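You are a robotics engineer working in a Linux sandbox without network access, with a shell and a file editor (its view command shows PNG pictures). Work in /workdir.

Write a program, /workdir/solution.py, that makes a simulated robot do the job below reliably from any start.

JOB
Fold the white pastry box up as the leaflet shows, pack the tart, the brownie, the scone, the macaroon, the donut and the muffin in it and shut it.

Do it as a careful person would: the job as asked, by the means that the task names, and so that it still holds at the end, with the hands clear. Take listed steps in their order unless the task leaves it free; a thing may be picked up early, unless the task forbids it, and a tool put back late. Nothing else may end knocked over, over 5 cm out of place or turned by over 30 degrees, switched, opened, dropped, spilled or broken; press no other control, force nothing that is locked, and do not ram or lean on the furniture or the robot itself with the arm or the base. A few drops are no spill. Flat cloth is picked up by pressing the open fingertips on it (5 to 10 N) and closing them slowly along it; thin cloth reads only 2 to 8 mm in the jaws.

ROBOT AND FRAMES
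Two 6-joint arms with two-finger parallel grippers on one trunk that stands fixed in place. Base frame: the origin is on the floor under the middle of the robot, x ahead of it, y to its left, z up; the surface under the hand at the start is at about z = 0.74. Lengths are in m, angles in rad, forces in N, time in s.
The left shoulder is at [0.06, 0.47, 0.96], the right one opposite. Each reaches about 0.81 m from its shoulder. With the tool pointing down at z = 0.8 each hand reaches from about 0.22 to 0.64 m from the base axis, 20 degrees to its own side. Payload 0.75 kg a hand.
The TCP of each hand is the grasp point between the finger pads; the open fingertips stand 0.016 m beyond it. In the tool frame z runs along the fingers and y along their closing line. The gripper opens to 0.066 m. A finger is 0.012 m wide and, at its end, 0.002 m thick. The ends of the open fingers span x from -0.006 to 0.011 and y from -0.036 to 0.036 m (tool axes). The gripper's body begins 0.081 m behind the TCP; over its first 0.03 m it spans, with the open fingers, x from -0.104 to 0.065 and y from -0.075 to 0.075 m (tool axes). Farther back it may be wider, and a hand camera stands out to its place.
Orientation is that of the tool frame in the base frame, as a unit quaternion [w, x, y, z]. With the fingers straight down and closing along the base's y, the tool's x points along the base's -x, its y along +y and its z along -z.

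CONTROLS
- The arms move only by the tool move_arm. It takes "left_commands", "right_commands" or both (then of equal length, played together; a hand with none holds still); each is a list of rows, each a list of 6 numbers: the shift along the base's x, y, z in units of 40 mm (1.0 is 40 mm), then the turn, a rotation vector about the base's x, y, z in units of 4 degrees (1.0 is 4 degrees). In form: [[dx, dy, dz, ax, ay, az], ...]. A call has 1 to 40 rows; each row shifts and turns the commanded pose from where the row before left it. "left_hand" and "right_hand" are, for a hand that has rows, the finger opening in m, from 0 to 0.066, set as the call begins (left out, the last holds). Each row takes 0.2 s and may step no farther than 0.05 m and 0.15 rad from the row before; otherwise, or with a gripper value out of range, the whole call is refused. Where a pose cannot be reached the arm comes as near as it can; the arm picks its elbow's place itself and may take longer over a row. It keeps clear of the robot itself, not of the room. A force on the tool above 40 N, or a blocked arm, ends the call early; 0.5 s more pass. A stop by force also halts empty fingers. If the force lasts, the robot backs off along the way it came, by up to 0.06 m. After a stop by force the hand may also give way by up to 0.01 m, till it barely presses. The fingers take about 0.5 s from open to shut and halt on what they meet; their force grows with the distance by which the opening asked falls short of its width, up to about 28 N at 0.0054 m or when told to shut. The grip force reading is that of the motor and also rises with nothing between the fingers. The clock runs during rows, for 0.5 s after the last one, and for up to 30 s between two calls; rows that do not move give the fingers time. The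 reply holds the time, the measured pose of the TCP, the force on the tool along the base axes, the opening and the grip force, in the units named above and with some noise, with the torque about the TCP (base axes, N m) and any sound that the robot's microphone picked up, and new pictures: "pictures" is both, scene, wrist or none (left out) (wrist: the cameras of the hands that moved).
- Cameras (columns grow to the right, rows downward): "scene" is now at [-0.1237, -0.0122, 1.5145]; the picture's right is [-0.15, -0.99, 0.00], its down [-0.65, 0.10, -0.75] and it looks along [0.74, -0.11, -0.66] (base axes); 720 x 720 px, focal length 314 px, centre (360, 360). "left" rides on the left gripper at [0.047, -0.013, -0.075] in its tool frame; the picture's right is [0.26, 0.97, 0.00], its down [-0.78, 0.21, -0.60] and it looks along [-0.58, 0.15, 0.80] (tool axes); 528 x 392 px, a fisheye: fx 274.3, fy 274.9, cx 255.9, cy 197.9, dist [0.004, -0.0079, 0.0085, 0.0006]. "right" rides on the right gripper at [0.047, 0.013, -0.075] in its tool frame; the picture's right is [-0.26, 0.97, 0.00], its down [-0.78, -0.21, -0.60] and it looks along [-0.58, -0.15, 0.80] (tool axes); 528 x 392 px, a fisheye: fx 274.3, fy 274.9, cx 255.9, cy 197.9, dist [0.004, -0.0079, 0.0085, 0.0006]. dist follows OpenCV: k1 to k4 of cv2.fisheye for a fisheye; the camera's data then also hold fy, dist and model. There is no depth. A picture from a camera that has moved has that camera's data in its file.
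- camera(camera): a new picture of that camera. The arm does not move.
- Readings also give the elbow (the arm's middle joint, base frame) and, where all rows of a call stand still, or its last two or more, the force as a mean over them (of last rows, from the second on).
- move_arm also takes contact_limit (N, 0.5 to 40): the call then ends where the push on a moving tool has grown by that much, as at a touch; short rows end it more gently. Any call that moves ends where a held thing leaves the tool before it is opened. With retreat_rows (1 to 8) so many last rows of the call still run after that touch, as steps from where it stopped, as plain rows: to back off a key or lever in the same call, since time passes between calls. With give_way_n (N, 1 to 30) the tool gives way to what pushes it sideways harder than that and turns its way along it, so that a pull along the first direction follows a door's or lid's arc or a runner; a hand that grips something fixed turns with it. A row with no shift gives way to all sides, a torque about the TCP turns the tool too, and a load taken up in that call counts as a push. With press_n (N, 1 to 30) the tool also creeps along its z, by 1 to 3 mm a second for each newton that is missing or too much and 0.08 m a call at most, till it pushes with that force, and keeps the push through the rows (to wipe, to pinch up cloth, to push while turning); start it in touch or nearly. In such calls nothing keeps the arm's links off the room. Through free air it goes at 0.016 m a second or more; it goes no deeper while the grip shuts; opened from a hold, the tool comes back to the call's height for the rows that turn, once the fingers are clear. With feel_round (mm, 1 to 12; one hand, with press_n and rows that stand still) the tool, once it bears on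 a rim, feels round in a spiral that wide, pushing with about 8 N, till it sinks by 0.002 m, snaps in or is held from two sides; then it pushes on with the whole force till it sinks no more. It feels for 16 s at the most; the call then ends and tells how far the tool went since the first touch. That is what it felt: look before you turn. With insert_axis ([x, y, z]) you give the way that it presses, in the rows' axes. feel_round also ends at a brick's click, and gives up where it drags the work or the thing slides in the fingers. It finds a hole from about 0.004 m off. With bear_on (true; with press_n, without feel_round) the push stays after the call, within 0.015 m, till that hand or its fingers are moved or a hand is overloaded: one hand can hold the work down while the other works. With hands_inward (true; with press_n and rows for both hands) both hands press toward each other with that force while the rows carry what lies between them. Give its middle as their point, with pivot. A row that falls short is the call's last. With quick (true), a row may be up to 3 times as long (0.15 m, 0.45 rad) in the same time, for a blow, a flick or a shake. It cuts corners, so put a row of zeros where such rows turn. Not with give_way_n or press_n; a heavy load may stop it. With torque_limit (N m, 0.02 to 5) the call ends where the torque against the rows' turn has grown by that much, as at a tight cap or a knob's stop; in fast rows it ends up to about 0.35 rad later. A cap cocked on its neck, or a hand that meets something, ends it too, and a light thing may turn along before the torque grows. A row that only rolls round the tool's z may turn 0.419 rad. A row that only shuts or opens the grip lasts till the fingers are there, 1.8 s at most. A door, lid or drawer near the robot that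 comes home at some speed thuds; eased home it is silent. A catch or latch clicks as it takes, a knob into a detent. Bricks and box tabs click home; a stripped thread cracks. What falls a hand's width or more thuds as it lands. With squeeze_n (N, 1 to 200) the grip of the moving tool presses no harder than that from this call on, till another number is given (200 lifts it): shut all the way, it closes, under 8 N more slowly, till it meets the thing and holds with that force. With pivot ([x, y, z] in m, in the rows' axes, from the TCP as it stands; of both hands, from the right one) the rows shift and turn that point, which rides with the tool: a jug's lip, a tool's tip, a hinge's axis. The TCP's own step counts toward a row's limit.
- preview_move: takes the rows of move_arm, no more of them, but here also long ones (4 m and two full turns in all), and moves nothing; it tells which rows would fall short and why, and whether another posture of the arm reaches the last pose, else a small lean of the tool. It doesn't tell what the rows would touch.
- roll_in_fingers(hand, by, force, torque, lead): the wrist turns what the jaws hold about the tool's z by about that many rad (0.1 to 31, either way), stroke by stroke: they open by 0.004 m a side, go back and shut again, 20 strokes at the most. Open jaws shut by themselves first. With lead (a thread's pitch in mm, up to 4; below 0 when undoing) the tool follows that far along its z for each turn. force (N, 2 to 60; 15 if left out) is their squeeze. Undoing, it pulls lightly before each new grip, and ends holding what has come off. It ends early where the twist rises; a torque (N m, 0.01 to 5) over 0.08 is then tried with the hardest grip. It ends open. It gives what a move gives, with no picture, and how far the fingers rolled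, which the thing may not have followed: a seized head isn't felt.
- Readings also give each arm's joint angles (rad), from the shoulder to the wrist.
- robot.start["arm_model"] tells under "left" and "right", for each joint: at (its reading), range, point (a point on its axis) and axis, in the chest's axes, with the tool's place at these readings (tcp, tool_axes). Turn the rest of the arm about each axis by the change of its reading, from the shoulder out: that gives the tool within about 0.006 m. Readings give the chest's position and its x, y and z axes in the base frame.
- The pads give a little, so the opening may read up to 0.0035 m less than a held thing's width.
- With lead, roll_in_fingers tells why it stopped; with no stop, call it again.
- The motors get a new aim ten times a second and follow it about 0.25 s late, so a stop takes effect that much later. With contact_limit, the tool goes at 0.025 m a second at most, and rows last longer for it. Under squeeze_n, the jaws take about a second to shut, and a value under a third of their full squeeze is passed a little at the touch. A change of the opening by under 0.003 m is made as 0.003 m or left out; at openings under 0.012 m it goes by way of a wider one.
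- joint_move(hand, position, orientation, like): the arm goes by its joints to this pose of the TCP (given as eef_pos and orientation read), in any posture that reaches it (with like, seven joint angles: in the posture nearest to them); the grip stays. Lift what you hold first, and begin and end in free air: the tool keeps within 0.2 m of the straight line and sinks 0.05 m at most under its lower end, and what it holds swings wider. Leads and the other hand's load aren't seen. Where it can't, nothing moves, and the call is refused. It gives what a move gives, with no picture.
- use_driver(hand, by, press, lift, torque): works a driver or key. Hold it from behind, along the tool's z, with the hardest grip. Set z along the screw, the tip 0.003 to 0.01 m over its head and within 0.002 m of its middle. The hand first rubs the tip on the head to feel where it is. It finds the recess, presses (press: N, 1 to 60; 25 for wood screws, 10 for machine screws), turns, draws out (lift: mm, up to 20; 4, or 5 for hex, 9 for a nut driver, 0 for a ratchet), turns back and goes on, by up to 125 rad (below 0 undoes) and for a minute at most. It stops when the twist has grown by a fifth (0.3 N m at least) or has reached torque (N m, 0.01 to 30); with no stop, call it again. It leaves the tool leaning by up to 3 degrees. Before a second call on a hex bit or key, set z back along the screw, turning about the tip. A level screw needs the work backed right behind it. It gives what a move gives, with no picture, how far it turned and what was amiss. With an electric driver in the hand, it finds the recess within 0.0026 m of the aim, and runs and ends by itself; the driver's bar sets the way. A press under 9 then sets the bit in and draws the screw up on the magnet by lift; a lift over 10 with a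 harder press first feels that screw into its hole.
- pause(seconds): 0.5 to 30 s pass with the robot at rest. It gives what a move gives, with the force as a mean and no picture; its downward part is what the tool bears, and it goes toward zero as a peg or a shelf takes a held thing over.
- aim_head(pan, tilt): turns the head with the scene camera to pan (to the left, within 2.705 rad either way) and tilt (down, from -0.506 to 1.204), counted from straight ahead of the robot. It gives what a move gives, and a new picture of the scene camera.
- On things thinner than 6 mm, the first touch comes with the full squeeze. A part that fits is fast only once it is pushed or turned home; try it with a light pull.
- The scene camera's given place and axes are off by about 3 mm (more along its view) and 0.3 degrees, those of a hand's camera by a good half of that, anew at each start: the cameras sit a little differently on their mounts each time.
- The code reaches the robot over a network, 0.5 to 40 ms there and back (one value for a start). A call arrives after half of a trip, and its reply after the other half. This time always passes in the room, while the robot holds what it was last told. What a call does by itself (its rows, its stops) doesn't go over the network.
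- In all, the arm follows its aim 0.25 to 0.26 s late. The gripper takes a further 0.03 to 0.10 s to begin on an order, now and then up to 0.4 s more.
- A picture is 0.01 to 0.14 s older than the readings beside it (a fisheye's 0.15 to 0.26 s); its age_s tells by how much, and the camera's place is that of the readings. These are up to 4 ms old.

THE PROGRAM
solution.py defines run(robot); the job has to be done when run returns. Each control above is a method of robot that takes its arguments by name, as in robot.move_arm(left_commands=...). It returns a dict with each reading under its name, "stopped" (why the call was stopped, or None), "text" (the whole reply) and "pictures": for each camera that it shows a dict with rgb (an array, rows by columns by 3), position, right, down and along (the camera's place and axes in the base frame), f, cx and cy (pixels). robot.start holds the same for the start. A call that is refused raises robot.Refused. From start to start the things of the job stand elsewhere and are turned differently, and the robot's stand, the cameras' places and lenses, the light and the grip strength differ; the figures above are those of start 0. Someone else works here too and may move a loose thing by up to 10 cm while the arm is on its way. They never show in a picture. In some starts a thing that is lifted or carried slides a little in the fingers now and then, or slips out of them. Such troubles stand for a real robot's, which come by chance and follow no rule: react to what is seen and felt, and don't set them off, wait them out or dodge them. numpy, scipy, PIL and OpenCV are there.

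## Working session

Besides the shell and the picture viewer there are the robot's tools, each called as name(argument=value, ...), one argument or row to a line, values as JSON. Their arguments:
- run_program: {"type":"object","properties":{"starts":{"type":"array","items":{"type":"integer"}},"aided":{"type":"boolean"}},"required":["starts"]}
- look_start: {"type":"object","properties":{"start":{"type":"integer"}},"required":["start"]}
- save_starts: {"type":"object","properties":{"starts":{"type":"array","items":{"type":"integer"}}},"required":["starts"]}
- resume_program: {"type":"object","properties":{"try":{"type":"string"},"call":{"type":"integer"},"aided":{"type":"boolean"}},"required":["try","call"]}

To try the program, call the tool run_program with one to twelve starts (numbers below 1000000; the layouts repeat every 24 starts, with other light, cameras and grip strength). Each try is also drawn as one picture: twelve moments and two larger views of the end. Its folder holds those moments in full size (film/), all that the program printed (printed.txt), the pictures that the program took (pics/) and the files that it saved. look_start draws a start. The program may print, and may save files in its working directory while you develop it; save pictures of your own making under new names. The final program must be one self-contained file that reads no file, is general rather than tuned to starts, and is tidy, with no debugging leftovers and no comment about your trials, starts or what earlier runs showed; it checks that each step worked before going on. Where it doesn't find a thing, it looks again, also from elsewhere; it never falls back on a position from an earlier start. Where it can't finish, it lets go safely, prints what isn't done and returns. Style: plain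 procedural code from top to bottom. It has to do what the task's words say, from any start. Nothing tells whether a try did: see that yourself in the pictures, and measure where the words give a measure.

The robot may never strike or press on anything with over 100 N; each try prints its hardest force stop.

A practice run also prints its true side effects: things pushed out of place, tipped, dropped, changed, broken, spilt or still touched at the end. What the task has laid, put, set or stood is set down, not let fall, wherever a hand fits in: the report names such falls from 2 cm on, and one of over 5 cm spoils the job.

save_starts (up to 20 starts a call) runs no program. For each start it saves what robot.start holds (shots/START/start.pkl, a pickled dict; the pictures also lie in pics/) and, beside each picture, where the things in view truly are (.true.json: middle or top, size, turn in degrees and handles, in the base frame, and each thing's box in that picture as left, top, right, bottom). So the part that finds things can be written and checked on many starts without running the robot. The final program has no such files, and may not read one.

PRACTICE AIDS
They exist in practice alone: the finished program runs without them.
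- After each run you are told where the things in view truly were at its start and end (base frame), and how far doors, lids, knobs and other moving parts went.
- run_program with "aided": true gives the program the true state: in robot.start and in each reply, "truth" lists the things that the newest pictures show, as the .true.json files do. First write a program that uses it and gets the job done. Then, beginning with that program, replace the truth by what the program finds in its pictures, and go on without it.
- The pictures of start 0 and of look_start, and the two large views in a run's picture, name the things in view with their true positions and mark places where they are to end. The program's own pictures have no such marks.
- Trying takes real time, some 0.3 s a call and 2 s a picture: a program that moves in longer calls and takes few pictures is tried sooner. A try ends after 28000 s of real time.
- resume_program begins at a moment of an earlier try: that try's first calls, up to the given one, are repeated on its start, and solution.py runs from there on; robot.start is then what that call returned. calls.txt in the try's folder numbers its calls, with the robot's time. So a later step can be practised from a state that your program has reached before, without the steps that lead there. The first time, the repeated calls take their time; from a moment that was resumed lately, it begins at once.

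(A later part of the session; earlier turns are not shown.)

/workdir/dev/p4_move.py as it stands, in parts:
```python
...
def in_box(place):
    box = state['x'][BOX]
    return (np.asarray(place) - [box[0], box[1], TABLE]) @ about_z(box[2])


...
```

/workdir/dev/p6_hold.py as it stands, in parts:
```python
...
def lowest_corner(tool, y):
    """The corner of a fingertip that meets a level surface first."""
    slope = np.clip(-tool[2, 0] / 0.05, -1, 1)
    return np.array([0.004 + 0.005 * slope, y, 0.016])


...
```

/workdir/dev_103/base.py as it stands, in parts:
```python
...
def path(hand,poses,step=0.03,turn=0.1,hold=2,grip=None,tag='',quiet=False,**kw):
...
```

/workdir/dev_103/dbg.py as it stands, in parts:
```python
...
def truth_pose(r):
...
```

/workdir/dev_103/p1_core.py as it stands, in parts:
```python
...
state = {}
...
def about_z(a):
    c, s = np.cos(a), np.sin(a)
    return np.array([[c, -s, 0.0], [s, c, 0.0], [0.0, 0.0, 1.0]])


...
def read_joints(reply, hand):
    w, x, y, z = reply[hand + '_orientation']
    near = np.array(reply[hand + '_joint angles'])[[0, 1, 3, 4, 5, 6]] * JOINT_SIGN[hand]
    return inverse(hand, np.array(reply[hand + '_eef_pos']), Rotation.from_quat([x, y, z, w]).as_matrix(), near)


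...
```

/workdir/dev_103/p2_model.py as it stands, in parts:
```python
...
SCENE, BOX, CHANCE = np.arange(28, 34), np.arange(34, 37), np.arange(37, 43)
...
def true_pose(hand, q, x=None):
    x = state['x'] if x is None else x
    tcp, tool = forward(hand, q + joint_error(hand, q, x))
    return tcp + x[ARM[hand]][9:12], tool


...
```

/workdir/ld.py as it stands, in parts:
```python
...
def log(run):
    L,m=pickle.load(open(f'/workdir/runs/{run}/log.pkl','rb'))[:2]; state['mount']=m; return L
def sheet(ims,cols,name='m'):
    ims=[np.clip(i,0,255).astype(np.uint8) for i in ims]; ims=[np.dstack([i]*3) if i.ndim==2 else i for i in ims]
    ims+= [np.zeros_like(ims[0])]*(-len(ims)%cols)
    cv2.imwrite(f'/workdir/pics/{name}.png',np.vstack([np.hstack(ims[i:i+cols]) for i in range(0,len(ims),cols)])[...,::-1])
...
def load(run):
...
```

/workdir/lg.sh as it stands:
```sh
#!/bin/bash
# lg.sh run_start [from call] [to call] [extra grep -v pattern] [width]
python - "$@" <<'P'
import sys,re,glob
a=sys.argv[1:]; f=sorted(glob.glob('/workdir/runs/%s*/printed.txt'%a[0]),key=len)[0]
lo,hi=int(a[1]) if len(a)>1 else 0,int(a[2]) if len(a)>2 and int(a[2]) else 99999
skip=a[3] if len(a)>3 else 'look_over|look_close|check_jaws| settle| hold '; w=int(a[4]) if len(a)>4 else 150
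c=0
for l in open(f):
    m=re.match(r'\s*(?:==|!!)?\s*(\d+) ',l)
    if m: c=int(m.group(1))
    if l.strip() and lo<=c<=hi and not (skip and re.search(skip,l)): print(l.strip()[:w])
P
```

```bash
cd /workdir && cat dev/p6_hold.py
```

```text
# ---------------------------------------------------------------- keeping the box in sight

def set_creases(degrees, spread=0.07):
    """Note new angles of creases. Those known only roughly are springy, and each picture may correct them."""
    for name, angle in degrees.items():
        reset([CREASE[name]], np.radians(angle), spread)
        state['springy'][name] = spread > 0.01


def crease_angle(name):
    return np.degrees(state['x'][CREASE[name]])


def fit_scene(view, moved=0.01):
    """Fit the box to a picture of the scene camera, searching widely if it is not where it was."""
    loosen(BOX, [moved, moved, 4 * moved])
    loosen([CREASE[name] for name, springy in state['springy'].items() if springy and state['cov'][CREASE[name], CREASE[name]] < 0.003], 0.05)
    count, share = fit_view(view, (8, 5, 3, 2, 2))
    if share < 0.7:
        near = dict(view)
        loosen(BOX, [0.1, 0.1, 0.4])
        found, wide = fit_view(view, (5, 3, 2, 2), search_box(view))
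        if wide < share + 0.15 or found < count:
            view.update(near)
    accept(view)


def fit_close(view):
    loosen(BOX, [0.004, 0.004, 0.016])
    count, share = fit_view(view, (16, 10, 6, 4, 3, 2))
    if count >= 15 and share > 0.4:
        accept(view)


def look_over(moved=0.01):
    view = snapshot('scene')
    fit_scene(view, moved)
    return view


def look_close(hand):
    """Fit the box to the picture that came with the hand's last move, after a look from above."""
    view, before = hand_view(hand), state['x'][BOX].copy()
    look_over()
    fit_close(view)
    if np.abs((state['x'][BOX] - before) / [0.025, 0.025, 0.2]).max() > 1:
        raise Mishap('the box has been moved')


def approach(hand, pose, opening, **options):
    """Travel to a pose beside the work and look from there."""
    make_way(hand, pose)
    travel(hand, pose, grip={hand: opening}, squeeze_n=200, look=True, **options)
    look_close(hand)


def judge(hand, candidates):
    """Which of some sets of crease angles the hand's last picture and one from above bear out; returns its number."""
    close, above = hand_view(hand), snapshot('scene')
    weights = 1 + np.isin(MARKS['panel'], [panel for name in candidates[0] for panel in family(name)])
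    prior, fits, scores = {'fit': (state['x'], state['cov'])}, [], []
    for degrees in candidates:
        accept(prior)
        set_creases(degrees, 0.1)
        fit_scene(above)
        fit_close(close)
        fits.append({'fit': (state['x'], state['cov'])})
        scores.append(sum(weights @ (2 * view['met'] - view['wanted']) for view in (above, close)))
    state['scores'] = scores
    accept(fits[np.argmax(scores)])
    return np.argmax(scores)


# ---------------------------------------------------------------- holding and sliding the box

FRONT_LIMIT = -0.2
FRONT_HOLDS = [(x, -0.182) for x in (0, 0.03, -0.03, 0.06, -0.06)]
FLOOR_HOLDS = [(x, y) for y in (0.02, 0.045, 0.07) for x in (0, 0.025, -0.025)]
DRAG_HOLDS = [(0, y) for y in (0, 0.03, -0.03, 0.06, -0.06)]


def lowest_corner(tool, y):
    """The corner of a fingertip that meets a level surface first."""
    slope = np.clip(-tool[2, 0] / 0.05, -1, 1)
    return np.array([0.004 + 0.005 * slope, y, 0.016])


def outward_heading(hand, place):
    return np.arctan2(place[1] - SHOULDER[hand][1], place[0] - SHOULDER[hand][0])


def hold_pose(place, heading, lean):
    """Both open fingertips stand round a place, given in the box frame, and keep inside the blank's front edge."""
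    tool = tool_axes(box_heading(heading), about_z(box_heading(heading))[:, 0], lean)
    y = max(place[1], FRONT_LIMIT + abs(np.cos(np.radians(heading))) * OPEN / 2)
    return tip_pose(box_point(place[0], y), tool, lowest_corner(tool, 0.0))


def hold_need(hand, places):
    def dislike(place, heading, lean):
        swing = wrap(box_heading(heading) - outward_heading(hand, box_point(*place)))
        return 0.03 * places.index(place) + 0.3 * swing ** 2 + ((lean - 38) / 70) ** 2

    ahead = 15 * round(np.degrees(outward_heading(hand, (0.4, 0.1)) - box_heading(0)) / 15)
    return need(hand, product(places, range(ahead - 75, ahead + 76, 15), (5, 15, 24, 32, 39, 46)), lambda *option: [hold_pose(*option)],
                dislike, OPEN, joined(standing_card(), packed_pastries()))


def with_holder(needs, places):
    """The needs of one hand, and the other hand's need to hold the box down meanwhile at one of the places."""
    holder = hold_need(other(needs[0]['hand']), places)
    centres, radii = arm_balls(holder['hand'], *need_poses(holder, state['x'][BOX]), OPEN)
    for wanted in needs:
        gaps = [gap_between((centres[:, 0, :-5], radii[:-5]), option_balls(wanted, state['x'][BOX], k)) for k in range(len(wanted['options']))]
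        wanted['holder'], wanted['nearness'] = holder, (0.05 - np.array(gaps)) / 0.035
    return needs + [holder]


def turned_pose(pose, pivot, swing):
    return pivot + swing @ (pose[0] - pivot), swing @ pose[1]


def hold(hand, pose, force):
    """Touch down with each fingertip in turn to find the level, then press with both. Returns the levelled pose."""
    make_way(hand, pose)
    travel(hand, (pose[0] + 0.012 * UP, pose[1]), grip={hand: OPEN}, squeeze_n=200)
    middle, axis, touch = pose[0] + pose[1] @ lowest_corner(pose[1], 0.0), np.cross(UP, pose[1][:, 1]), []
    for s in (1, -1):
        corner, (tcp, tool) = lowest_corner(pose[1], s * OPEN / 2), turned_pose(pose, middle, turn(axis, 3.5 * s))
        move({hand: [(tcp + 0.003 * UP, tool)]}, push={hand: pressing(9, corner)}, step=0.004, wait=1)
        touch.append(tip_now(hand, corner)[2])
    state['touch'] = touch
    pose = turned_pose(pose, middle, turn(axis, np.clip(np.degrees((touch[1] - touch[0]) / OPEN), -3, 3)))
    move({hand: [(pose[0] + 0.008 * UP, pose[1])]}, touching=(hand,), degrees=2)
    bear_down(hand, pose, pressing(force, lowest_corner(pose[1], 0.0)))
    return pose


def hold_for(wanted, places):
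    """Have the other hand hold the box down at one of the places, clear of the work. Returns the option for that work."""
    worker, hand = wanted['hand'], other(wanted['hand'])
    option = settle(*with_holder([wanted], places))
    avoid = option_balls(wanted, state['x'][BOX], wanted['options'].index(option))
    if is_pressing(hand):
        if state['held at'] in places and gap_between(standing_arm(hand), avoid) > 0.025:
            return option
        lift_off(hand)
    holder = hold_need(hand, places)
    best, _, trouble, _ = weigh(holder, state['x'][BOX], avoid)
    if trouble > 1.2:
        raise Mishap('the other hand finds no place to hold the box')
    pose, state['held at'] = hold_pose(*holder['options'][best]), holder['options'][best][0]
    if is_pressing(worker):
        lift_off(worker)
    if gap_between(arm_balls(hand, *raised(pose, 0.06), OPEN), standing_arm(worker)) < 0.03:
        rest(worker)
    hold(hand, pose, 23)
    return option


def carried_along(pose, change):
    """Where a pose goes when the box shifts and turns by `change`."""
    middle, swing = box_point(0, 0), about_z(change[2])
    return swing @ (pose[0] - middle) + middle + [change[0], change[1], 0], swing @ pose[1]


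def standing_walls():
    return [name for name in SIDES + ('front',) if crease_angle(name) > 75]


def wall_grasp(name, offset, finger, lean, height=0.03):
    return inner_pose(crease_spot(name, offset, finger, lean), 0.001, height, 0, 0.0)


def wall_need(hand):
    lid = card_points('back')
    return need(hand, product(standing_walls(), (0.0, 0.03, -0.03, 0.06, -0.06), (1, -1), range(-40, 41, 10)),
                lambda *option: [wall_grasp(*option), wall_grasp(*option, 0.07)],
                lambda name, offset, finger, lean: (offset / 0.15) ** 2 + (lean / 55) ** 2, 0.03, (lid, np.zeros(len(lid))))


def can_carry():
    return standing_walls() and any(best_option(wall_need(hand), [state['x'][BOX]])[0] < TOO_HARD for hand in HANDS)


def carry_box(hand, option, change):
    """Take a standing wall by its faces, and shift and turn the box by it."""
    approach(hand, wall_grasp(*option, 0.07), 0.036)
    tcp, tool = wall_grasp(*option)
    grasp_card(hand, (tcp, tool), 'the wall', 0.0004, 0.009)
    poses = [carried_along((tcp + 0.003 * UP, tool), share * change) for share in np.linspace(0, 1, 11)]
    state['x'][BOX] += change
    move({hand: poses + [wall_grasp(*option)]}, touching=(hand,), step=0.012, degrees=4, wait=1)
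    set_jaws(hand, 0.03)
    move({hand: [wall_grasp(*option, 0.08)]})
    look_over(0.02)


def drag_box(hand, option, change):
    """Shift the box under two fingertips. It cannot be turned that way."""
    tcp, tool = hold(hand, hold_pose(*option), 14)
    way = np.r_[change[:2], 0.0]
    move({hand: [(tcp + way + 0.004 * unit(way), tool)]}, push={hand: pressing(14, lowest_corner(tool, 0.0), 0.3 * unit(way) - UP)}, step=0.01)
    state['x'][BOX] += change
    lift_off(hand, 0.07)
    look_over()


def plan_leg(target):
    """How a hand can take the box to a pose, or a part of the way: by a wall if it can, else by dragging it."""
    change = np.r_[target[:2] - state['x'][BOX[:2]], wrap(target[2] - state['x'][BOX[2]])]
    for step in (carry_box, drag_box) if standing_walls() else (drag_box,):
        needs = {hand: wall_need(hand) if step is carry_box else hold_need(hand, DRAG_HOLDS) for hand in HANDS}
        for share in (1.0, 0.6, 0.3):
            leg = share * change * [1, 1, step is carry_box]
            path = state['x'][BOX] + np.outer((0, 0.5, 1), leg)
            cost, option, hand = min((*best_option(needs[hand], path), hand) for hand in HANDS)
            if cost < TOO_HARD:
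                return step, hand, option, leg
    raise Mishap('no hand can move the box')


def move_box(target):
    """Bring the box to a new pose, in as many legs as the hands' reach asks for."""
    for _ in range(5):
        off = np.abs(np.r_[target[:2] - state['x'][BOX[:2]], wrap(target[2] - state['x'][BOX[2]])]) > [0.008, 0.01, 0.045]
        if not off[:2].any() and not (off[2] and standing_walls()):
            return
        step, hand, option, leg = plan_leg(target)
        if step is drag_box and not off[:2].any():
            return
        rest(other(hand))
        step(hand, option, leg)


# ---------------------------------------------------------------- making room for a step

def moved_points(points, boxes):
    """Points given in the box frame, for each of many poses of the box."""
    c, s = np.cos(boxes[..., 2:]), np.sin(boxes[..., 2:])
    x, y = boxes[..., :1] + c * points[:, 0] - s * points[:, 1], boxes[..., 1:2] + s * points[:, 0] + c * points[:, 1]
    return np.stack([x, y, 0 * x + points[:, 2] + TABLE], -1)


def box_clearance(boxes, lifts_lid):
    """How well the box keeps on the table and off the leaflet and the platform at these poses; under 0 will not do."""
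    card = in_box(card_points())[::2]
    placed = moved_points(card, boxes)
    floor = moved_points(np.array([(*corner, 0.0) for corner in PANELS['floor'][3]]), boxes)
    platform = np.where(lifts_lid | (card[:, 2] > 0.02), placed[..., 0] - PLATFORM_FRONT - 0.008, 1.0)
    return np.minimum(within_table(floor).min(-1) + 0.02, np.minimum(gap_to_leaflet(placed) - 0.014, platform).min(-1))


def lies_on_card(place):
    return hidden_by_box({'pos': place - 0.1 * UP}, frames_with({}), place[None], 0.0)[0]


def swept_places(paths, places, margin=0.0):
    """At which of some places the card would push a pastry on each of these paths, or bears it already."""
    card, centres = in_box(card_points()), pastry_balls(places)[0]
    card, gaps = card[card[:, 2] < 0.04][::2], np.zeros(paths.shape[:2] + (len(centres),))
    for k in range(paths.shape[1]):
        gaps[:, k] = np.linalg.norm(moved_points(card, paths[:, k])[:, :, None, :2] - centres[:, :2], axis=-1).min(1)
    gaps -= PASTRY_RADIUS + margin
    pushed = (gaps[:, 1:-1].min(1) < np.minimum(0.002, gaps[:, 0] - 0.003)) | (gaps[:, -1] < 0.006)
    return pushed | np.array([lies_on_card(centre) for centre in centres], bool)


def crowded_pastries(boxes):
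    """How many pastries would lie close beside the walls at each of these poses of the box."""
    offsets = loose_pastries()[0][:, :2] - boxes[:, None, :2]
    c, s = np.cos(boxes[:, 2:]), np.sin(boxes[:, 2:])
    beyond = np.maximum(np.abs(c * offsets[..., 0] + s * offsets[..., 1]), np.abs(c * offsets[..., 1] - s * offsets[..., 0])) - SIDE_X
    return np.clip((0.065 - beyond) / 0.03, 0, 1).sum(1)


def best_place(needs, lifts_lid, stuck):
    """The cost of the pose of the box that suits these needs best, the way there, and the pastries that are in the way.
    Those marked as stuck cannot be moved."""
    now, fees = state['x'][BOX].copy(), np.where(stuck, 12.0, 1.2)
    turns = np.radians(np.arange(-12, 49, 5)) if can_carry() else now[2]
    grid = np.meshgrid(np.arange(0.28, 0.53, 0.0125), np.arange(-0.04, 0.33, 0.02), turns)
    boxes = np.vstack([now, np.stack(grid, -1).reshape(-1, 3)])
    boxes = boxes[box_clearance(boxes, lifts_lid) >= 0]
    paths = now + np.linspace(0, 1, 6)[:, None] * (boxes - now)[:, None]
    paths = paths[box_clearance(paths[:, 1:-1], False).min(1) > min(0.0, box_clearance(now, False)) - 0.012]
    if not len(paths):
        raise Mishap('there is no room for the box')
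    swept, way = swept_places(paths, places_of(state['loose'])), np.linalg.norm((paths[:, -1] - now) * [1, 1, 0.1], axis=1)
    toll = 0.4 * (way > 0) + 1.5 * way + 0.8 * crowded_pastries(paths[:, -1])
    bound = toll + swept @ fees
    for wanted in needs:
        for k in np.flatnonzero(bound < bound.min() + 24):
            trouble = np.maximum(strain(wanted['hand'], *need_poses(wanted, paths[k, -1])).max(1), wanted['crowding'])
            bound[k] += (cost_of(trouble, 0.88) + wanted['dislike']).min()
    best = (np.inf, None, None)
    for k in np.argsort(bound)[:400]:
        if bound[k] >= best[0]:
            break
        weighed = [weigh(wanted, paths[k, -1], limit=0.88) for wanted in needs]
        blocked = np.any([swept[k]] + [entry[3] for entry in weighed], 0)
        best = min(best, (toll[k] + blocked @ fees + sum(entry[1] for entry in weighed), k, blocked), key=lambda b: b[0])
    return best[0], paths[best[1]], best[2]


def in_the_way(needs, path, places):
    """At which places a pastry would hinder the box on this path, or the hands at its end."""
    hindering = swept_places(path[None], places, 0.008)[0]
    for wanted in needs:
        hindering |= gaps_to_each(option_balls(wanted, path[-1], weigh(wanted, path[-1], limit=0.88)[0]), pastry_balls(places)) < 0.014
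    return hindering


def lies_far(places):
    """Which places only the left hand can reach. The raised lid would later bar its way there."""
    return np.linalg.norm(np.reshape(places, (-1, 3))[:, :2] - SHOULDER['right'][:2], axis=1) > 0.72


def make_room(needs, lifts_lid=False):
    """Slide the box to where the hands can meet these needs; pastries in the way or far off are set aside first."""
    let_go()
    find_pastries()
    stuck = np.zeros(len(state['loose']), bool)
    for _ in range(16):
        _, path, blocked = best_place(needs, lifts_lid, stuck)
        misplaced = blocked | lies_far(places_of(state['loose']))
        if not (misplaced & ~stuck).any():
            break
        spots = free_spots()
        hindering = in_the_way(needs, path, spots) | lies_far(spots)
        if set_aside([state['loose'][k] for k in np.flatnonzero(misplaced)], spots, hindering, (0.38, -0.26)):
            find_pastries()
            stuck = np.zeros(len(state['loose']), bool)
        else:
            stuck |= misplaced
    if blocked.any():
        raise Mishap('pastries stay in the way')
    move_box(path[-1])


def insist(wanted):
    option = choose(wanted)
    if option is None:
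        raise Mishap('the hands cannot reach the work')
    return option


def settle(*needs, lifts_lid=False):
    """The best option for the first need; room is made first if one of the needs cannot be met as things lie."""
    if any(choose(wanted) is None for wanted in needs) or box_clearance(state['x'][BOX], lifts_lid) < -0.008:
        make_room(needs, lifts_lid)
    return insist(needs[0])
```

```bash
cd /workdir && sed -n '293,308p' runs/111_start47/calls.txt | cut -c1-260; ls runs/111_start47/ runs/111_start47/film | head -40 | tr '\n' ' '; python - <<'E'
exec(open('/workdir/ld.py').read())
E=load('111_start47')
ims=[]
for e in E:
    if 297<=e['call']<=306:
        r=e['reply']; print(e['call'],e['camera'],r['right_ft_force'],r['left_ft_force'],r['right_eef_pos'])
        im=cv2.imread(r['pictures'][e['camera']]['file'])[...,::-1]
        ims.append(cv2.resize(im[330:680,130:600] if e['camera']=='scene' else im,(528,392),interpolation=cv2.INTER_CUBIC))
sheet(ims,2)
E
```

```text
293 582.4 s move_arm
294 583.5 s move_arm
295 584.5 s move_arm
296 585.8 s move_arm
297 587.0 s move_arm
298 592.0 s move_arm
299 592.0 s camera
300 593.8 s move_arm
301 595.1 s move_arm
302 596.9 s move_arm
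303 599.4 s move_arm
304 601.7 s move_arm
305 605.0 s move_arm
306 605.1 s camera
307 610.3 s move_arm
308 611.2 s move_arm
runs/111_start47/: calls.txt film film.png log.pkl pics printed.txt solution.py state_0.pkl state_141.pkl state_192.pkl state_20.pkl state_24.pkl state_51.pkl  runs/111_start47/film: 00_0s.png 01_41s.png 02_102s.png 03_168s.png 04_258s.png 05_344s.png 06_409s.png 07_466s.png 08_570s.png 09_612s.png 10_624s.png 11_625s.png 298 left [-8.7, -9.4, 27.8] [0.1, 0.2, 2.6] [0.5071, 0.0156, 0.7627]
299 scene [-8.7, -9.4, 27.8] [0.1, 0.2, 2.6] [0.5071, 0.0156, 0.7627]
305 left [0.1, -0.6, 23.3] [-1.1, 1.3, -6.7] [0.5102, 0.0157, 0.7627]
306 scene [0.1, -0.6, 23.3] [-1.1, 1.3, -6.7] [0.5102, 0.0157, 0.7627]
```

View /workdir/pics/m.png

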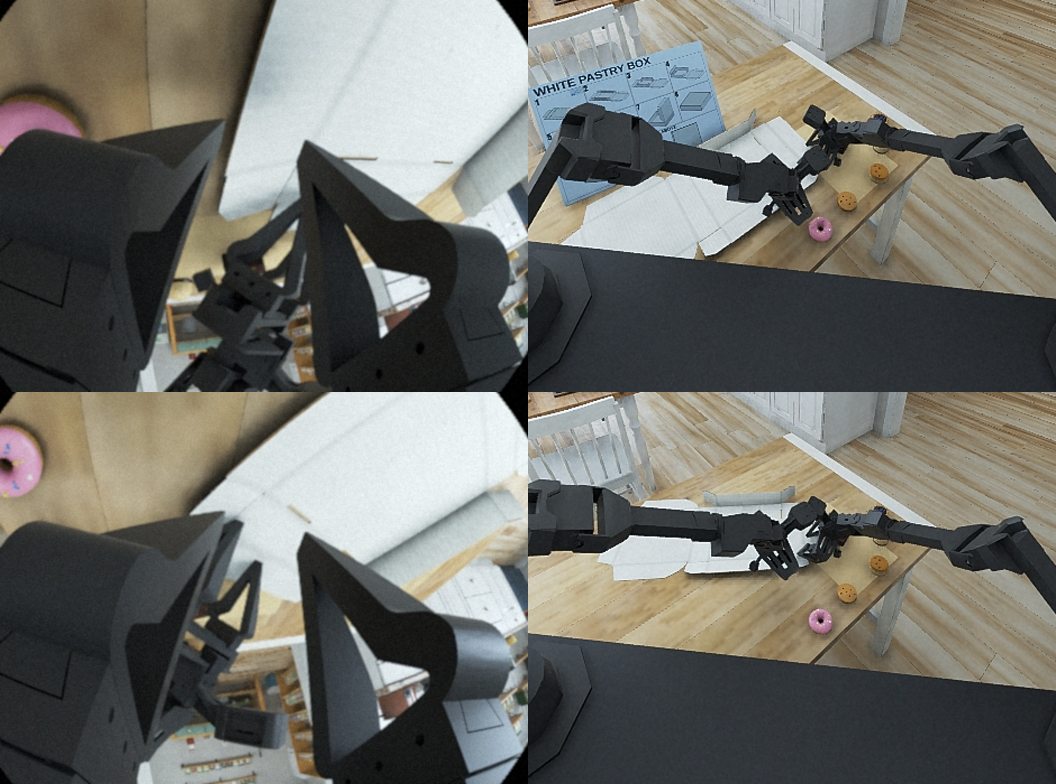

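```bash
cd /workdir && sed -n 1,45p dev/p2_model.py | cut -c1-200; cat > t_hold.py <<'E'
exec(open('/workdir/ld.py').read())
import sys,re,os
for d in sorted(glob.glob('runs/*')):
    n=int(d[5:8])
    if n<91 or not os.path.exists(d+'/log.pkl') or not os.path.exists(d+'/state_0.pkl'): continue
    E=load(d)
    for k,e in enumerate(E):
        r=e['reply']
        if e['tag'].startswith('folding up') and 'side' in e['tag'] and e['camera']=='scene' and r['right_ft_force'][2]>12 and E[k-1]['camera']=='left':
            state['x']=e['x'].copy(); state['reply']=r; b,A=truth_pose(r)
            if b is None: continue
            state['x'][BOX]=b; tcp,tool=true_pose('right',read_joints(r,'right'))
            tips=[in_box(tcp+tool@lowest_corner(tool,s*0.033))*1000 for s in (1,-1)]
            print(d[5:],e['call'],'box',b*[1000,1000,57.3],'tips',tips[0],tips[1],'lean %.0f'%np.degrees(np.arccos(-tool[2,2])),'F',np.round(r['right_ft_force']),'T',np.round(np.array(r['right_torque'])@about_z(b[2])*100))
E
OMP_NUM_THREADS=1 python t_hold.py | grep -E "^(104|111)" | cut -c1-170
```

```text
# ---------------------------------------------------------------- the box
# Box frame: origin in the middle of the floor, +y toward the lid, z up from the table.
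# A panel: parent, a point on its crease, the way it reaches from there, its outline when flat.
# The floor's own angle is the pitch of the box about its front edge.

SIDE_X, EAR_Y, END_Y, WALL = 0.101, 0.102, 0.1045, 0.052
LID_X, LID_START, LID_END = 0.0975, 0.1565, 0.3585


def rectangle(half_width, y0, y1):
    return [(-half_width, y0), (half_width, y0), (half_width, y1), (-half_width, y1)]


def build_panels():
    panels = {
        'floor': ('table', (0, -END_Y), (0, 1), rectangle(SIDE_X, -END_Y, END_Y)),
        'front': ('floor', (0, -END_Y), (0, -1), rectangle(0.1015, -END_Y, -0.1565)),
        'top': ('front', (0, -0.1565), (0, -1), rectangle(0.0995, -0.1565, -0.1612)),
        'inner': ('top', (0, -0.1612), (0, -1), rectangle(0.099, -0.1612, -0.2105)),
        'back': ('floor', (0, END_Y), (0, 1), rectangle(0.1015, END_Y, LID_START)),
        'lid': ('back', (0, LID_START), (0, 1), rectangle(LID_X, LID_START, LID_END)),
        'flap': ('lid', (0, LID_END), (0, 1), [(-0.095, LID_END), (0.095, LID_END), (0.081, 0.4025), (-0.081, 0.4025)]),
    }
    for s, tag in ((-1, '-'), (1, '+')):
        shapes = {
            'side': ('floor', (SIDE_X, 0), (1, 0), [(SIDE_X, -EAR_Y), (0.153, -EAR_Y), (0.153, EAR_Y), (SIDE_X, EAR_Y)]),
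            'front ear': ('side' + tag, (0.127, -EAR_Y), (0, -1),
                          [(0.103, -EAR_Y), (0.153, -EAR_Y), (0.153, -0.14), (0.142, -0.16), (0.103, -0.16)]),
            'back ear': ('side' + tag, (0.127, EAR_Y), (0, 1),
                         [(0.103, EAR_Y), (0.153, EAR_Y), (0.153, 0.138), (0.142, 0.1585), (0.103, 0.1585)]),
            'wing': ('lid', (LID_X, 0.258), (1, 0),
                     [(LID_X, 0.162), (LID_X, 0.353), (0.1405, 0.337), (0.1405, 0.21), (0.125, 0.182), (0.11, 0.167)]),
        }
        for name, (parent, crease, reach, outline) in shapes.items():
            panels[name + tag] = (parent, (s * crease[0], crease[1]), (s * reach[0], reach[1]),
                                  [(s * x, y) for x, y in outline])
    return panels


PANELS = build_panels()
HINGES = [name for name in PANELS if name != 'floor'] + ['floor']


def inside_outline(outline, points):
    """Whether flat points lie in a convex outline."""
104_start28 73 box [445.   98.9  13.1] tips [   0.3 -168.2    1.5] [  57.9 -200.4    1.3] lean 39 F [-11. -10.  30.] T [-14.   3. -17.]
104_start28 83 box [445.5  99.   13.1] tips [   0.2 -168.2    1.6] [  57.9 -200.4    1.6] lean 39 F [-4. -5. 27.] T [ 3. 17.  3.]
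104_start28 152 box [356.3 273.8  -6.9] tips [ -33.6 -197.2    1.1] [  30.2 -180.2    1.1] lean 39 F [ -6. -13.  29.] T [ -7.   7. -17.]
104_start28 161 box [353.  275.8  -6.1] tips [ -33.5 -197.8    1.1] [  30.4 -181.3    1.3] lean 39 F [-3. -8. 28.] T [-7. 28. 22.]
104_start30 77 box [458.2 151.8  21.9] tips [ -30.8 -159.7    0. ] [  17.1 -205.1   -0.8] lean 39 F [-7. -4. 25.] T [-30. -42. -14.]
104_start30 87 box [459.  152.3  21.6] tips [ -30.7 -159.8    0.1] [  17.3 -205.    -0.9] lean 39 F [-6. -4. 25.] T [-39. -47. -29.]
104_start30 450 box [346.5 240.8  -1.7] tips [ -31.4 -171.1    1.7] [  25.7 -204.2    1.4] lean 24 F [ 4.  6. 26.] T [-17.  39.  19.]
104_start30 459 box [342.  241.8  -0.7] tips [ -31.5 -170.9    1.5] [  25.  -204.9    1.2] lean 24 F [ 2.  4. 25.] T [ 7. 26. 18.]
104_start33 88 box [455.8 218.6 -22.4] tips [ -39.4 -184.6    0. ] [  24.3 -201.8   -0.4] lean 24 F [-1.  0. 24.] T [-35. -10. -15.]
104_start33 97 box [457.5 217.5 -22.6] tips [ -38.9 -184.7   -0.5] [  24.8 -201.9   -0.9] lean 23 F [-4. -3. 25.] T [-20. -39. -27.]
104_start33 271 box [339.9 181.4   8.4] tips [ -26.5 -146.1   -0.1] [   5.7 -203.7   -0.2] lean 24 F [-1.  0. 26.] T [ 9. 50.  7.]
104_start33 280 box [337.8 182.    9. ] tips [ -26.8 -145.8    0. ] [   5.2 -203.5   -0.1] lean 24 F [-2. -3. 25.] T [40. 32. 26.]
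104_start34 78 box [349.6 229.6  11.5] tips [ -38.6 -174.1    1.6] [  25.2 -190.9    1.5] lean 32 F [-5. -8. 26.] T [ 8. 21.  5.]
104_start34 88 box [346.2 230.3  12.3] tips [ -38.5 -173.5    1.7] [  25.1 -190.9    1.5] lean 32 F [-2. -6. 28.] T [ 7. 35. 14.]
104_start34 142 box [453.8 275.  -10.6] tips [ -70.4 -186.1    1.5] [  -4.4 -185.2    1.5] lean 39 F [ 1.  1. 26.] T [-13.  65.  52.]
104_start34 152 box [457.6 273.9 -11.3] tips [ -71.1 -185.7    1.7] [  -5.1 -184.9    1.6] lean 39 F [-0.  1. 24.] T [ 7. 30.  3.]
111_start26 252 box [281.4 120.3  29.1] tips [ -27.7 -167.     1.8] [  29.7 -199.7    1.5] lean 46 F [-5. -3. 24.] T [ -4. -16. -16.]
111_start26 262 box [281.3 120.1  29.2] tips [ -26.7 -166.3    1.8] [  30.7 -198.8    1.4] lean 46 F [-1. -0. 24.] T [  1. -17.   0.]
111_start26 396 box [396.9 166.5  37.2] tips [ -53.3 -155.5    1.3] [  -6.5 -202.1    1.1] lean 46 F [-2.  1. 22.] T [34. 10. -9.]
111_start26 406 box [397.3 166.7  37. ] tips [ -52.1 -157.9    1.4] [  -5.7 -204.8    1. ] lean 46 F [-1. -2. 24.] T [ 16.   0. -35.]
111_start32 277 box [292.3 122.1  29.8] tips [ -31.3 -164.8    1.3] [  25.8 -198.     0.9] lean 46 F [-2. -0. 26.] T [11.  9.  1.]
111_start32 286 box [292.3 122.1  29.8] tips [ -30.9 -165.     1.2] [  26.2 -198.1    0.8] lean 46 F [-1. -0. 26.] T [11. 11. -3.]
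111_start32 390 box [386.  161.9  42.8] tips [ -56.2 -153.3    1.2] [  -9.9 -200.4    1. ] lean 32 F [ 5.  4. 20.] T [14. 10. 13.]
111_start32 399 box [386.1 162.1  42.7] tips [ -56.1 -153.8    1.3] [  -9.9 -200.9    1. ] lean 32 F [ 3.  3. 22.] T [  1.  -5. -10.]
111_start39 93 box [293.  190.7  39. ] tips [ -21.9 -137.5    2. ] [ -38.5 -201.4    1.6] lean 32 F [-4. -6. 25.] T [-53.  12. -15.]
111_start39 104 box [292.2 190.7  39.3] tips [ -22.  -137.5    1.8] [ -38.8 -201.4    1.6] lean 32 F [-3. -6. 27.] T [-42.  15.  -2.]
111_start39 229 box [428.2 182.8  36.8] tips [ -82.3 -154.4    1.1] [ -34.9 -200.4    0.9] lean 39 F [-6. -8. 28.] T [30. 46. 23.]
111_start39 238 box [429.5 183.2  36.4] tips [ -82.1 -154.6    1.3] [ -34.6 -200.3    1. ] lean 39 F [-5. -7. 27.] T [22. 33.  7.]
111_start47 131 box [289.7 185.8  71.5] tips [ -57.7 -139.4   -0.3] [ -75.  -203.1   -0.6] lean 32 F [-4. -4. 22.] T [-27. -26. -15.]
111_start47 140 box [289.8 185.6  71.6] tips [ -57.7 -139.2   -0.3] [ -75.  -202.9   -0.6] lean 32 F [-1. -1. 24.] T [-18.  -8. -13.]
111_start47 299 box [432.3 194.3  43.1] tips [ -81.7 -145.4   -0.4] [ -48.9 -202.6   -0.7] lean 45 F [-9. -9. 28.] T [11.  2.  1.]
111_start47 306 box [551.3 187.4   9.4] tips [-100.1 -139.8   -0.4] [ -41.5 -170.    -0.7] lean 46 F [ 0. -1. 23.] T [ 19.   3. -20.]
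```

```bash
cd /workdir && python - <<'E'
import glob,re
for d in sorted(glob.glob('runs/*')):
    n=int(d[5:8])
    if n not in (98,100,104,111): continue
    out=[]
    for l in open(d+'/printed.txt'):
        if l.startswith('==') and out and out[-1]!='|': out.append('|')
        m=re.search(r'pinch_up (?:sq([\d.]+) )?.*true (\S+) (\S+)',l)
        if m:
            v=max([float(x) for x in m.groups()[1:] if float(x)<60] or [-9]); out.append('%s:%.0f'%((m.group(1) or '').replace('.0',''),v))
    print(d[5:],' '.join(out))
E
./lg.sh 111_start26 560 0 'look_over|check_jaws|look_close' 220
```

```text
098_start1 9:1 9:12 | 9:0 9:0 11:4 7.5:15 |
098_start16 9:0 9:10 9:19 | 9:0 9:0 11:1 7.5:0 10:0 8:1 11:1 9:13 |
098_start7 9:1 9:14 | 9:0 9:0 11:0 7.5:0 10:0 8:3 11:11 |
098_start8 
100_start15 11.5:0 11.5:0 13:8 10:13 | 11.5:4 11.5:15 |
100_start2 11.5:2 11.5:3 13:10 10:15 | 11.5:0 11.5:0 13:3 10:10 12:16 |
100_start23 11.5:3 11.5:11 13:18 | 11.5:0 11.5:0 13:0 10:0 12:0 9:0 13:0 11.5:0 11.5:0 13:0 10:0 12:0 9:0 13:0 11.5:2 11.5:9 13:14 |
100_start8 11.5:1 11.5:8 13:13 10:18 | 11.5:2 11.5:9 13:15 |
104_start28 7:7 7:13 | 7:0 7:3 9:12 |
104_start30 7:7 7:16 | 7:0 7:0 9:0 5:0 7:0 7:0 9:0 5:0 11.5:0 7:0 13:0 7:0 7:4 9:11 5:19 |
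104_start33 7:1 7:12 | 7:0 7:0 9:0 5:0 7:0 7:5 9:14 |
104_start34 7:0 7:7 9:14 | 7:10 |
111_start26 4.5:0 4.5:0 4.5:0 7:1 3.5:5 10:11 | 4.5:0 4.5:0 4.5:0 7:2 3.5:14 |
111_start32 4.5:0 4.5:0 4.5:0 7:0 3.5:0 10:4 4.5:8 4.5:14 | 4.5:0 4.5:0 4.5:13 |
111_start39 4.5:1 4.5:13 | 4.5:0 4.5:2 4.5:14 |
111_start47 4.5:0 4.5:0 4.5:1 7:12 | 4.5:0 4.5:0 4.5:0 7:1 3.5:1 10:13
566 judge 1 [354, 366, 157] box(332,107,17.1) err(1.7,3.1,0.2) s+=90 be+=98 fe+=86 F=33 fe-=78
567 peek cpu 1 s+=90 be+=98 fe+=86 F=33 fe-=78 box(332,107,17.1) err(1.7,3.1,0.2)
== 567 t=981 rolling the front wall ()
567 settle [ -0.  -1. -10.]
573 hold left [1.9 2.3]
!! 593 ['stopped in row 5 (right hand): the held thing left the tool; the commanded pose is now the measured one']
!! 600 ['heard: click, click']
602 peek cpu 2 T=88 I=92 F=90 be-=98 be+=98 s-=90 fe-=90 box(335,103,17.0) err(2.0,3.5,0.4)
== 602 t=1033 making room for the lid ()
612 find_pastries bro(538,-83)e(-6,3)0.93sq tar(445,-128)e(4,4)0.92 don(610,-194)e(-4,5)0.85 muf(604,-116)e(-3,1)0.81 mac(526,-197)e(-1,5)0.75 sco(562,-266)e(2,4)0.74
613 see_pastries tar(443,-129)e(2,3)0.94
622 see_pastries tar(438,-155)e(4,3)0.94
624 find_pastries bro(538,-83)e(-6,3)0.93sq tar(439,-155)e(5,3)0.93 don(610,-194)e(-4,5)0.85 muf(604,-116)e(-3,1)0.81 mac(526,-197)e(-1,5)0.75 sco(562,-266)e(2,4)0.74
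making room for the lid: pastries stay in the way
626 find_pastries bro(538,-83)e(-6,3)0.93sq tar(439,-155)e(5,3)0.93 don(610,-194)e(-4,5)0.85 muf(604,-116)e(-3,1)0.81 mac(526,-197)e(-1,5)0.77 sco(562,-266)e(2,4)0.74
making room for the lid: pastries stay in the way
628 find_pastries bro(538,-83)e(-6,3)0.93sq tar(439,-155)e(5,3)0.93 don(610,-194)e(-4,5)0.85 muf(604,-116)e(-3,1)0.80 mac(526,-197)e(-1,5)0.76 sco(562,-266)e(2,4)0.74
making room for the lid: pastries stay in the way
630 find_pastries bro(538,-83)e(-6,3)0.93sq tar(439,-155)e(5,3)0.93 don(610,-194)e(-4,5)0.85 muf(604,-113)e(-3,4)0.80 mac(526,-197)e(-1,5)0.76 sco(562,-266)e(2,4)0.74
making room for the lid: pastries stay in the way
Not done: making room for the lid, and all that follows it.
END 630 1074.4
```

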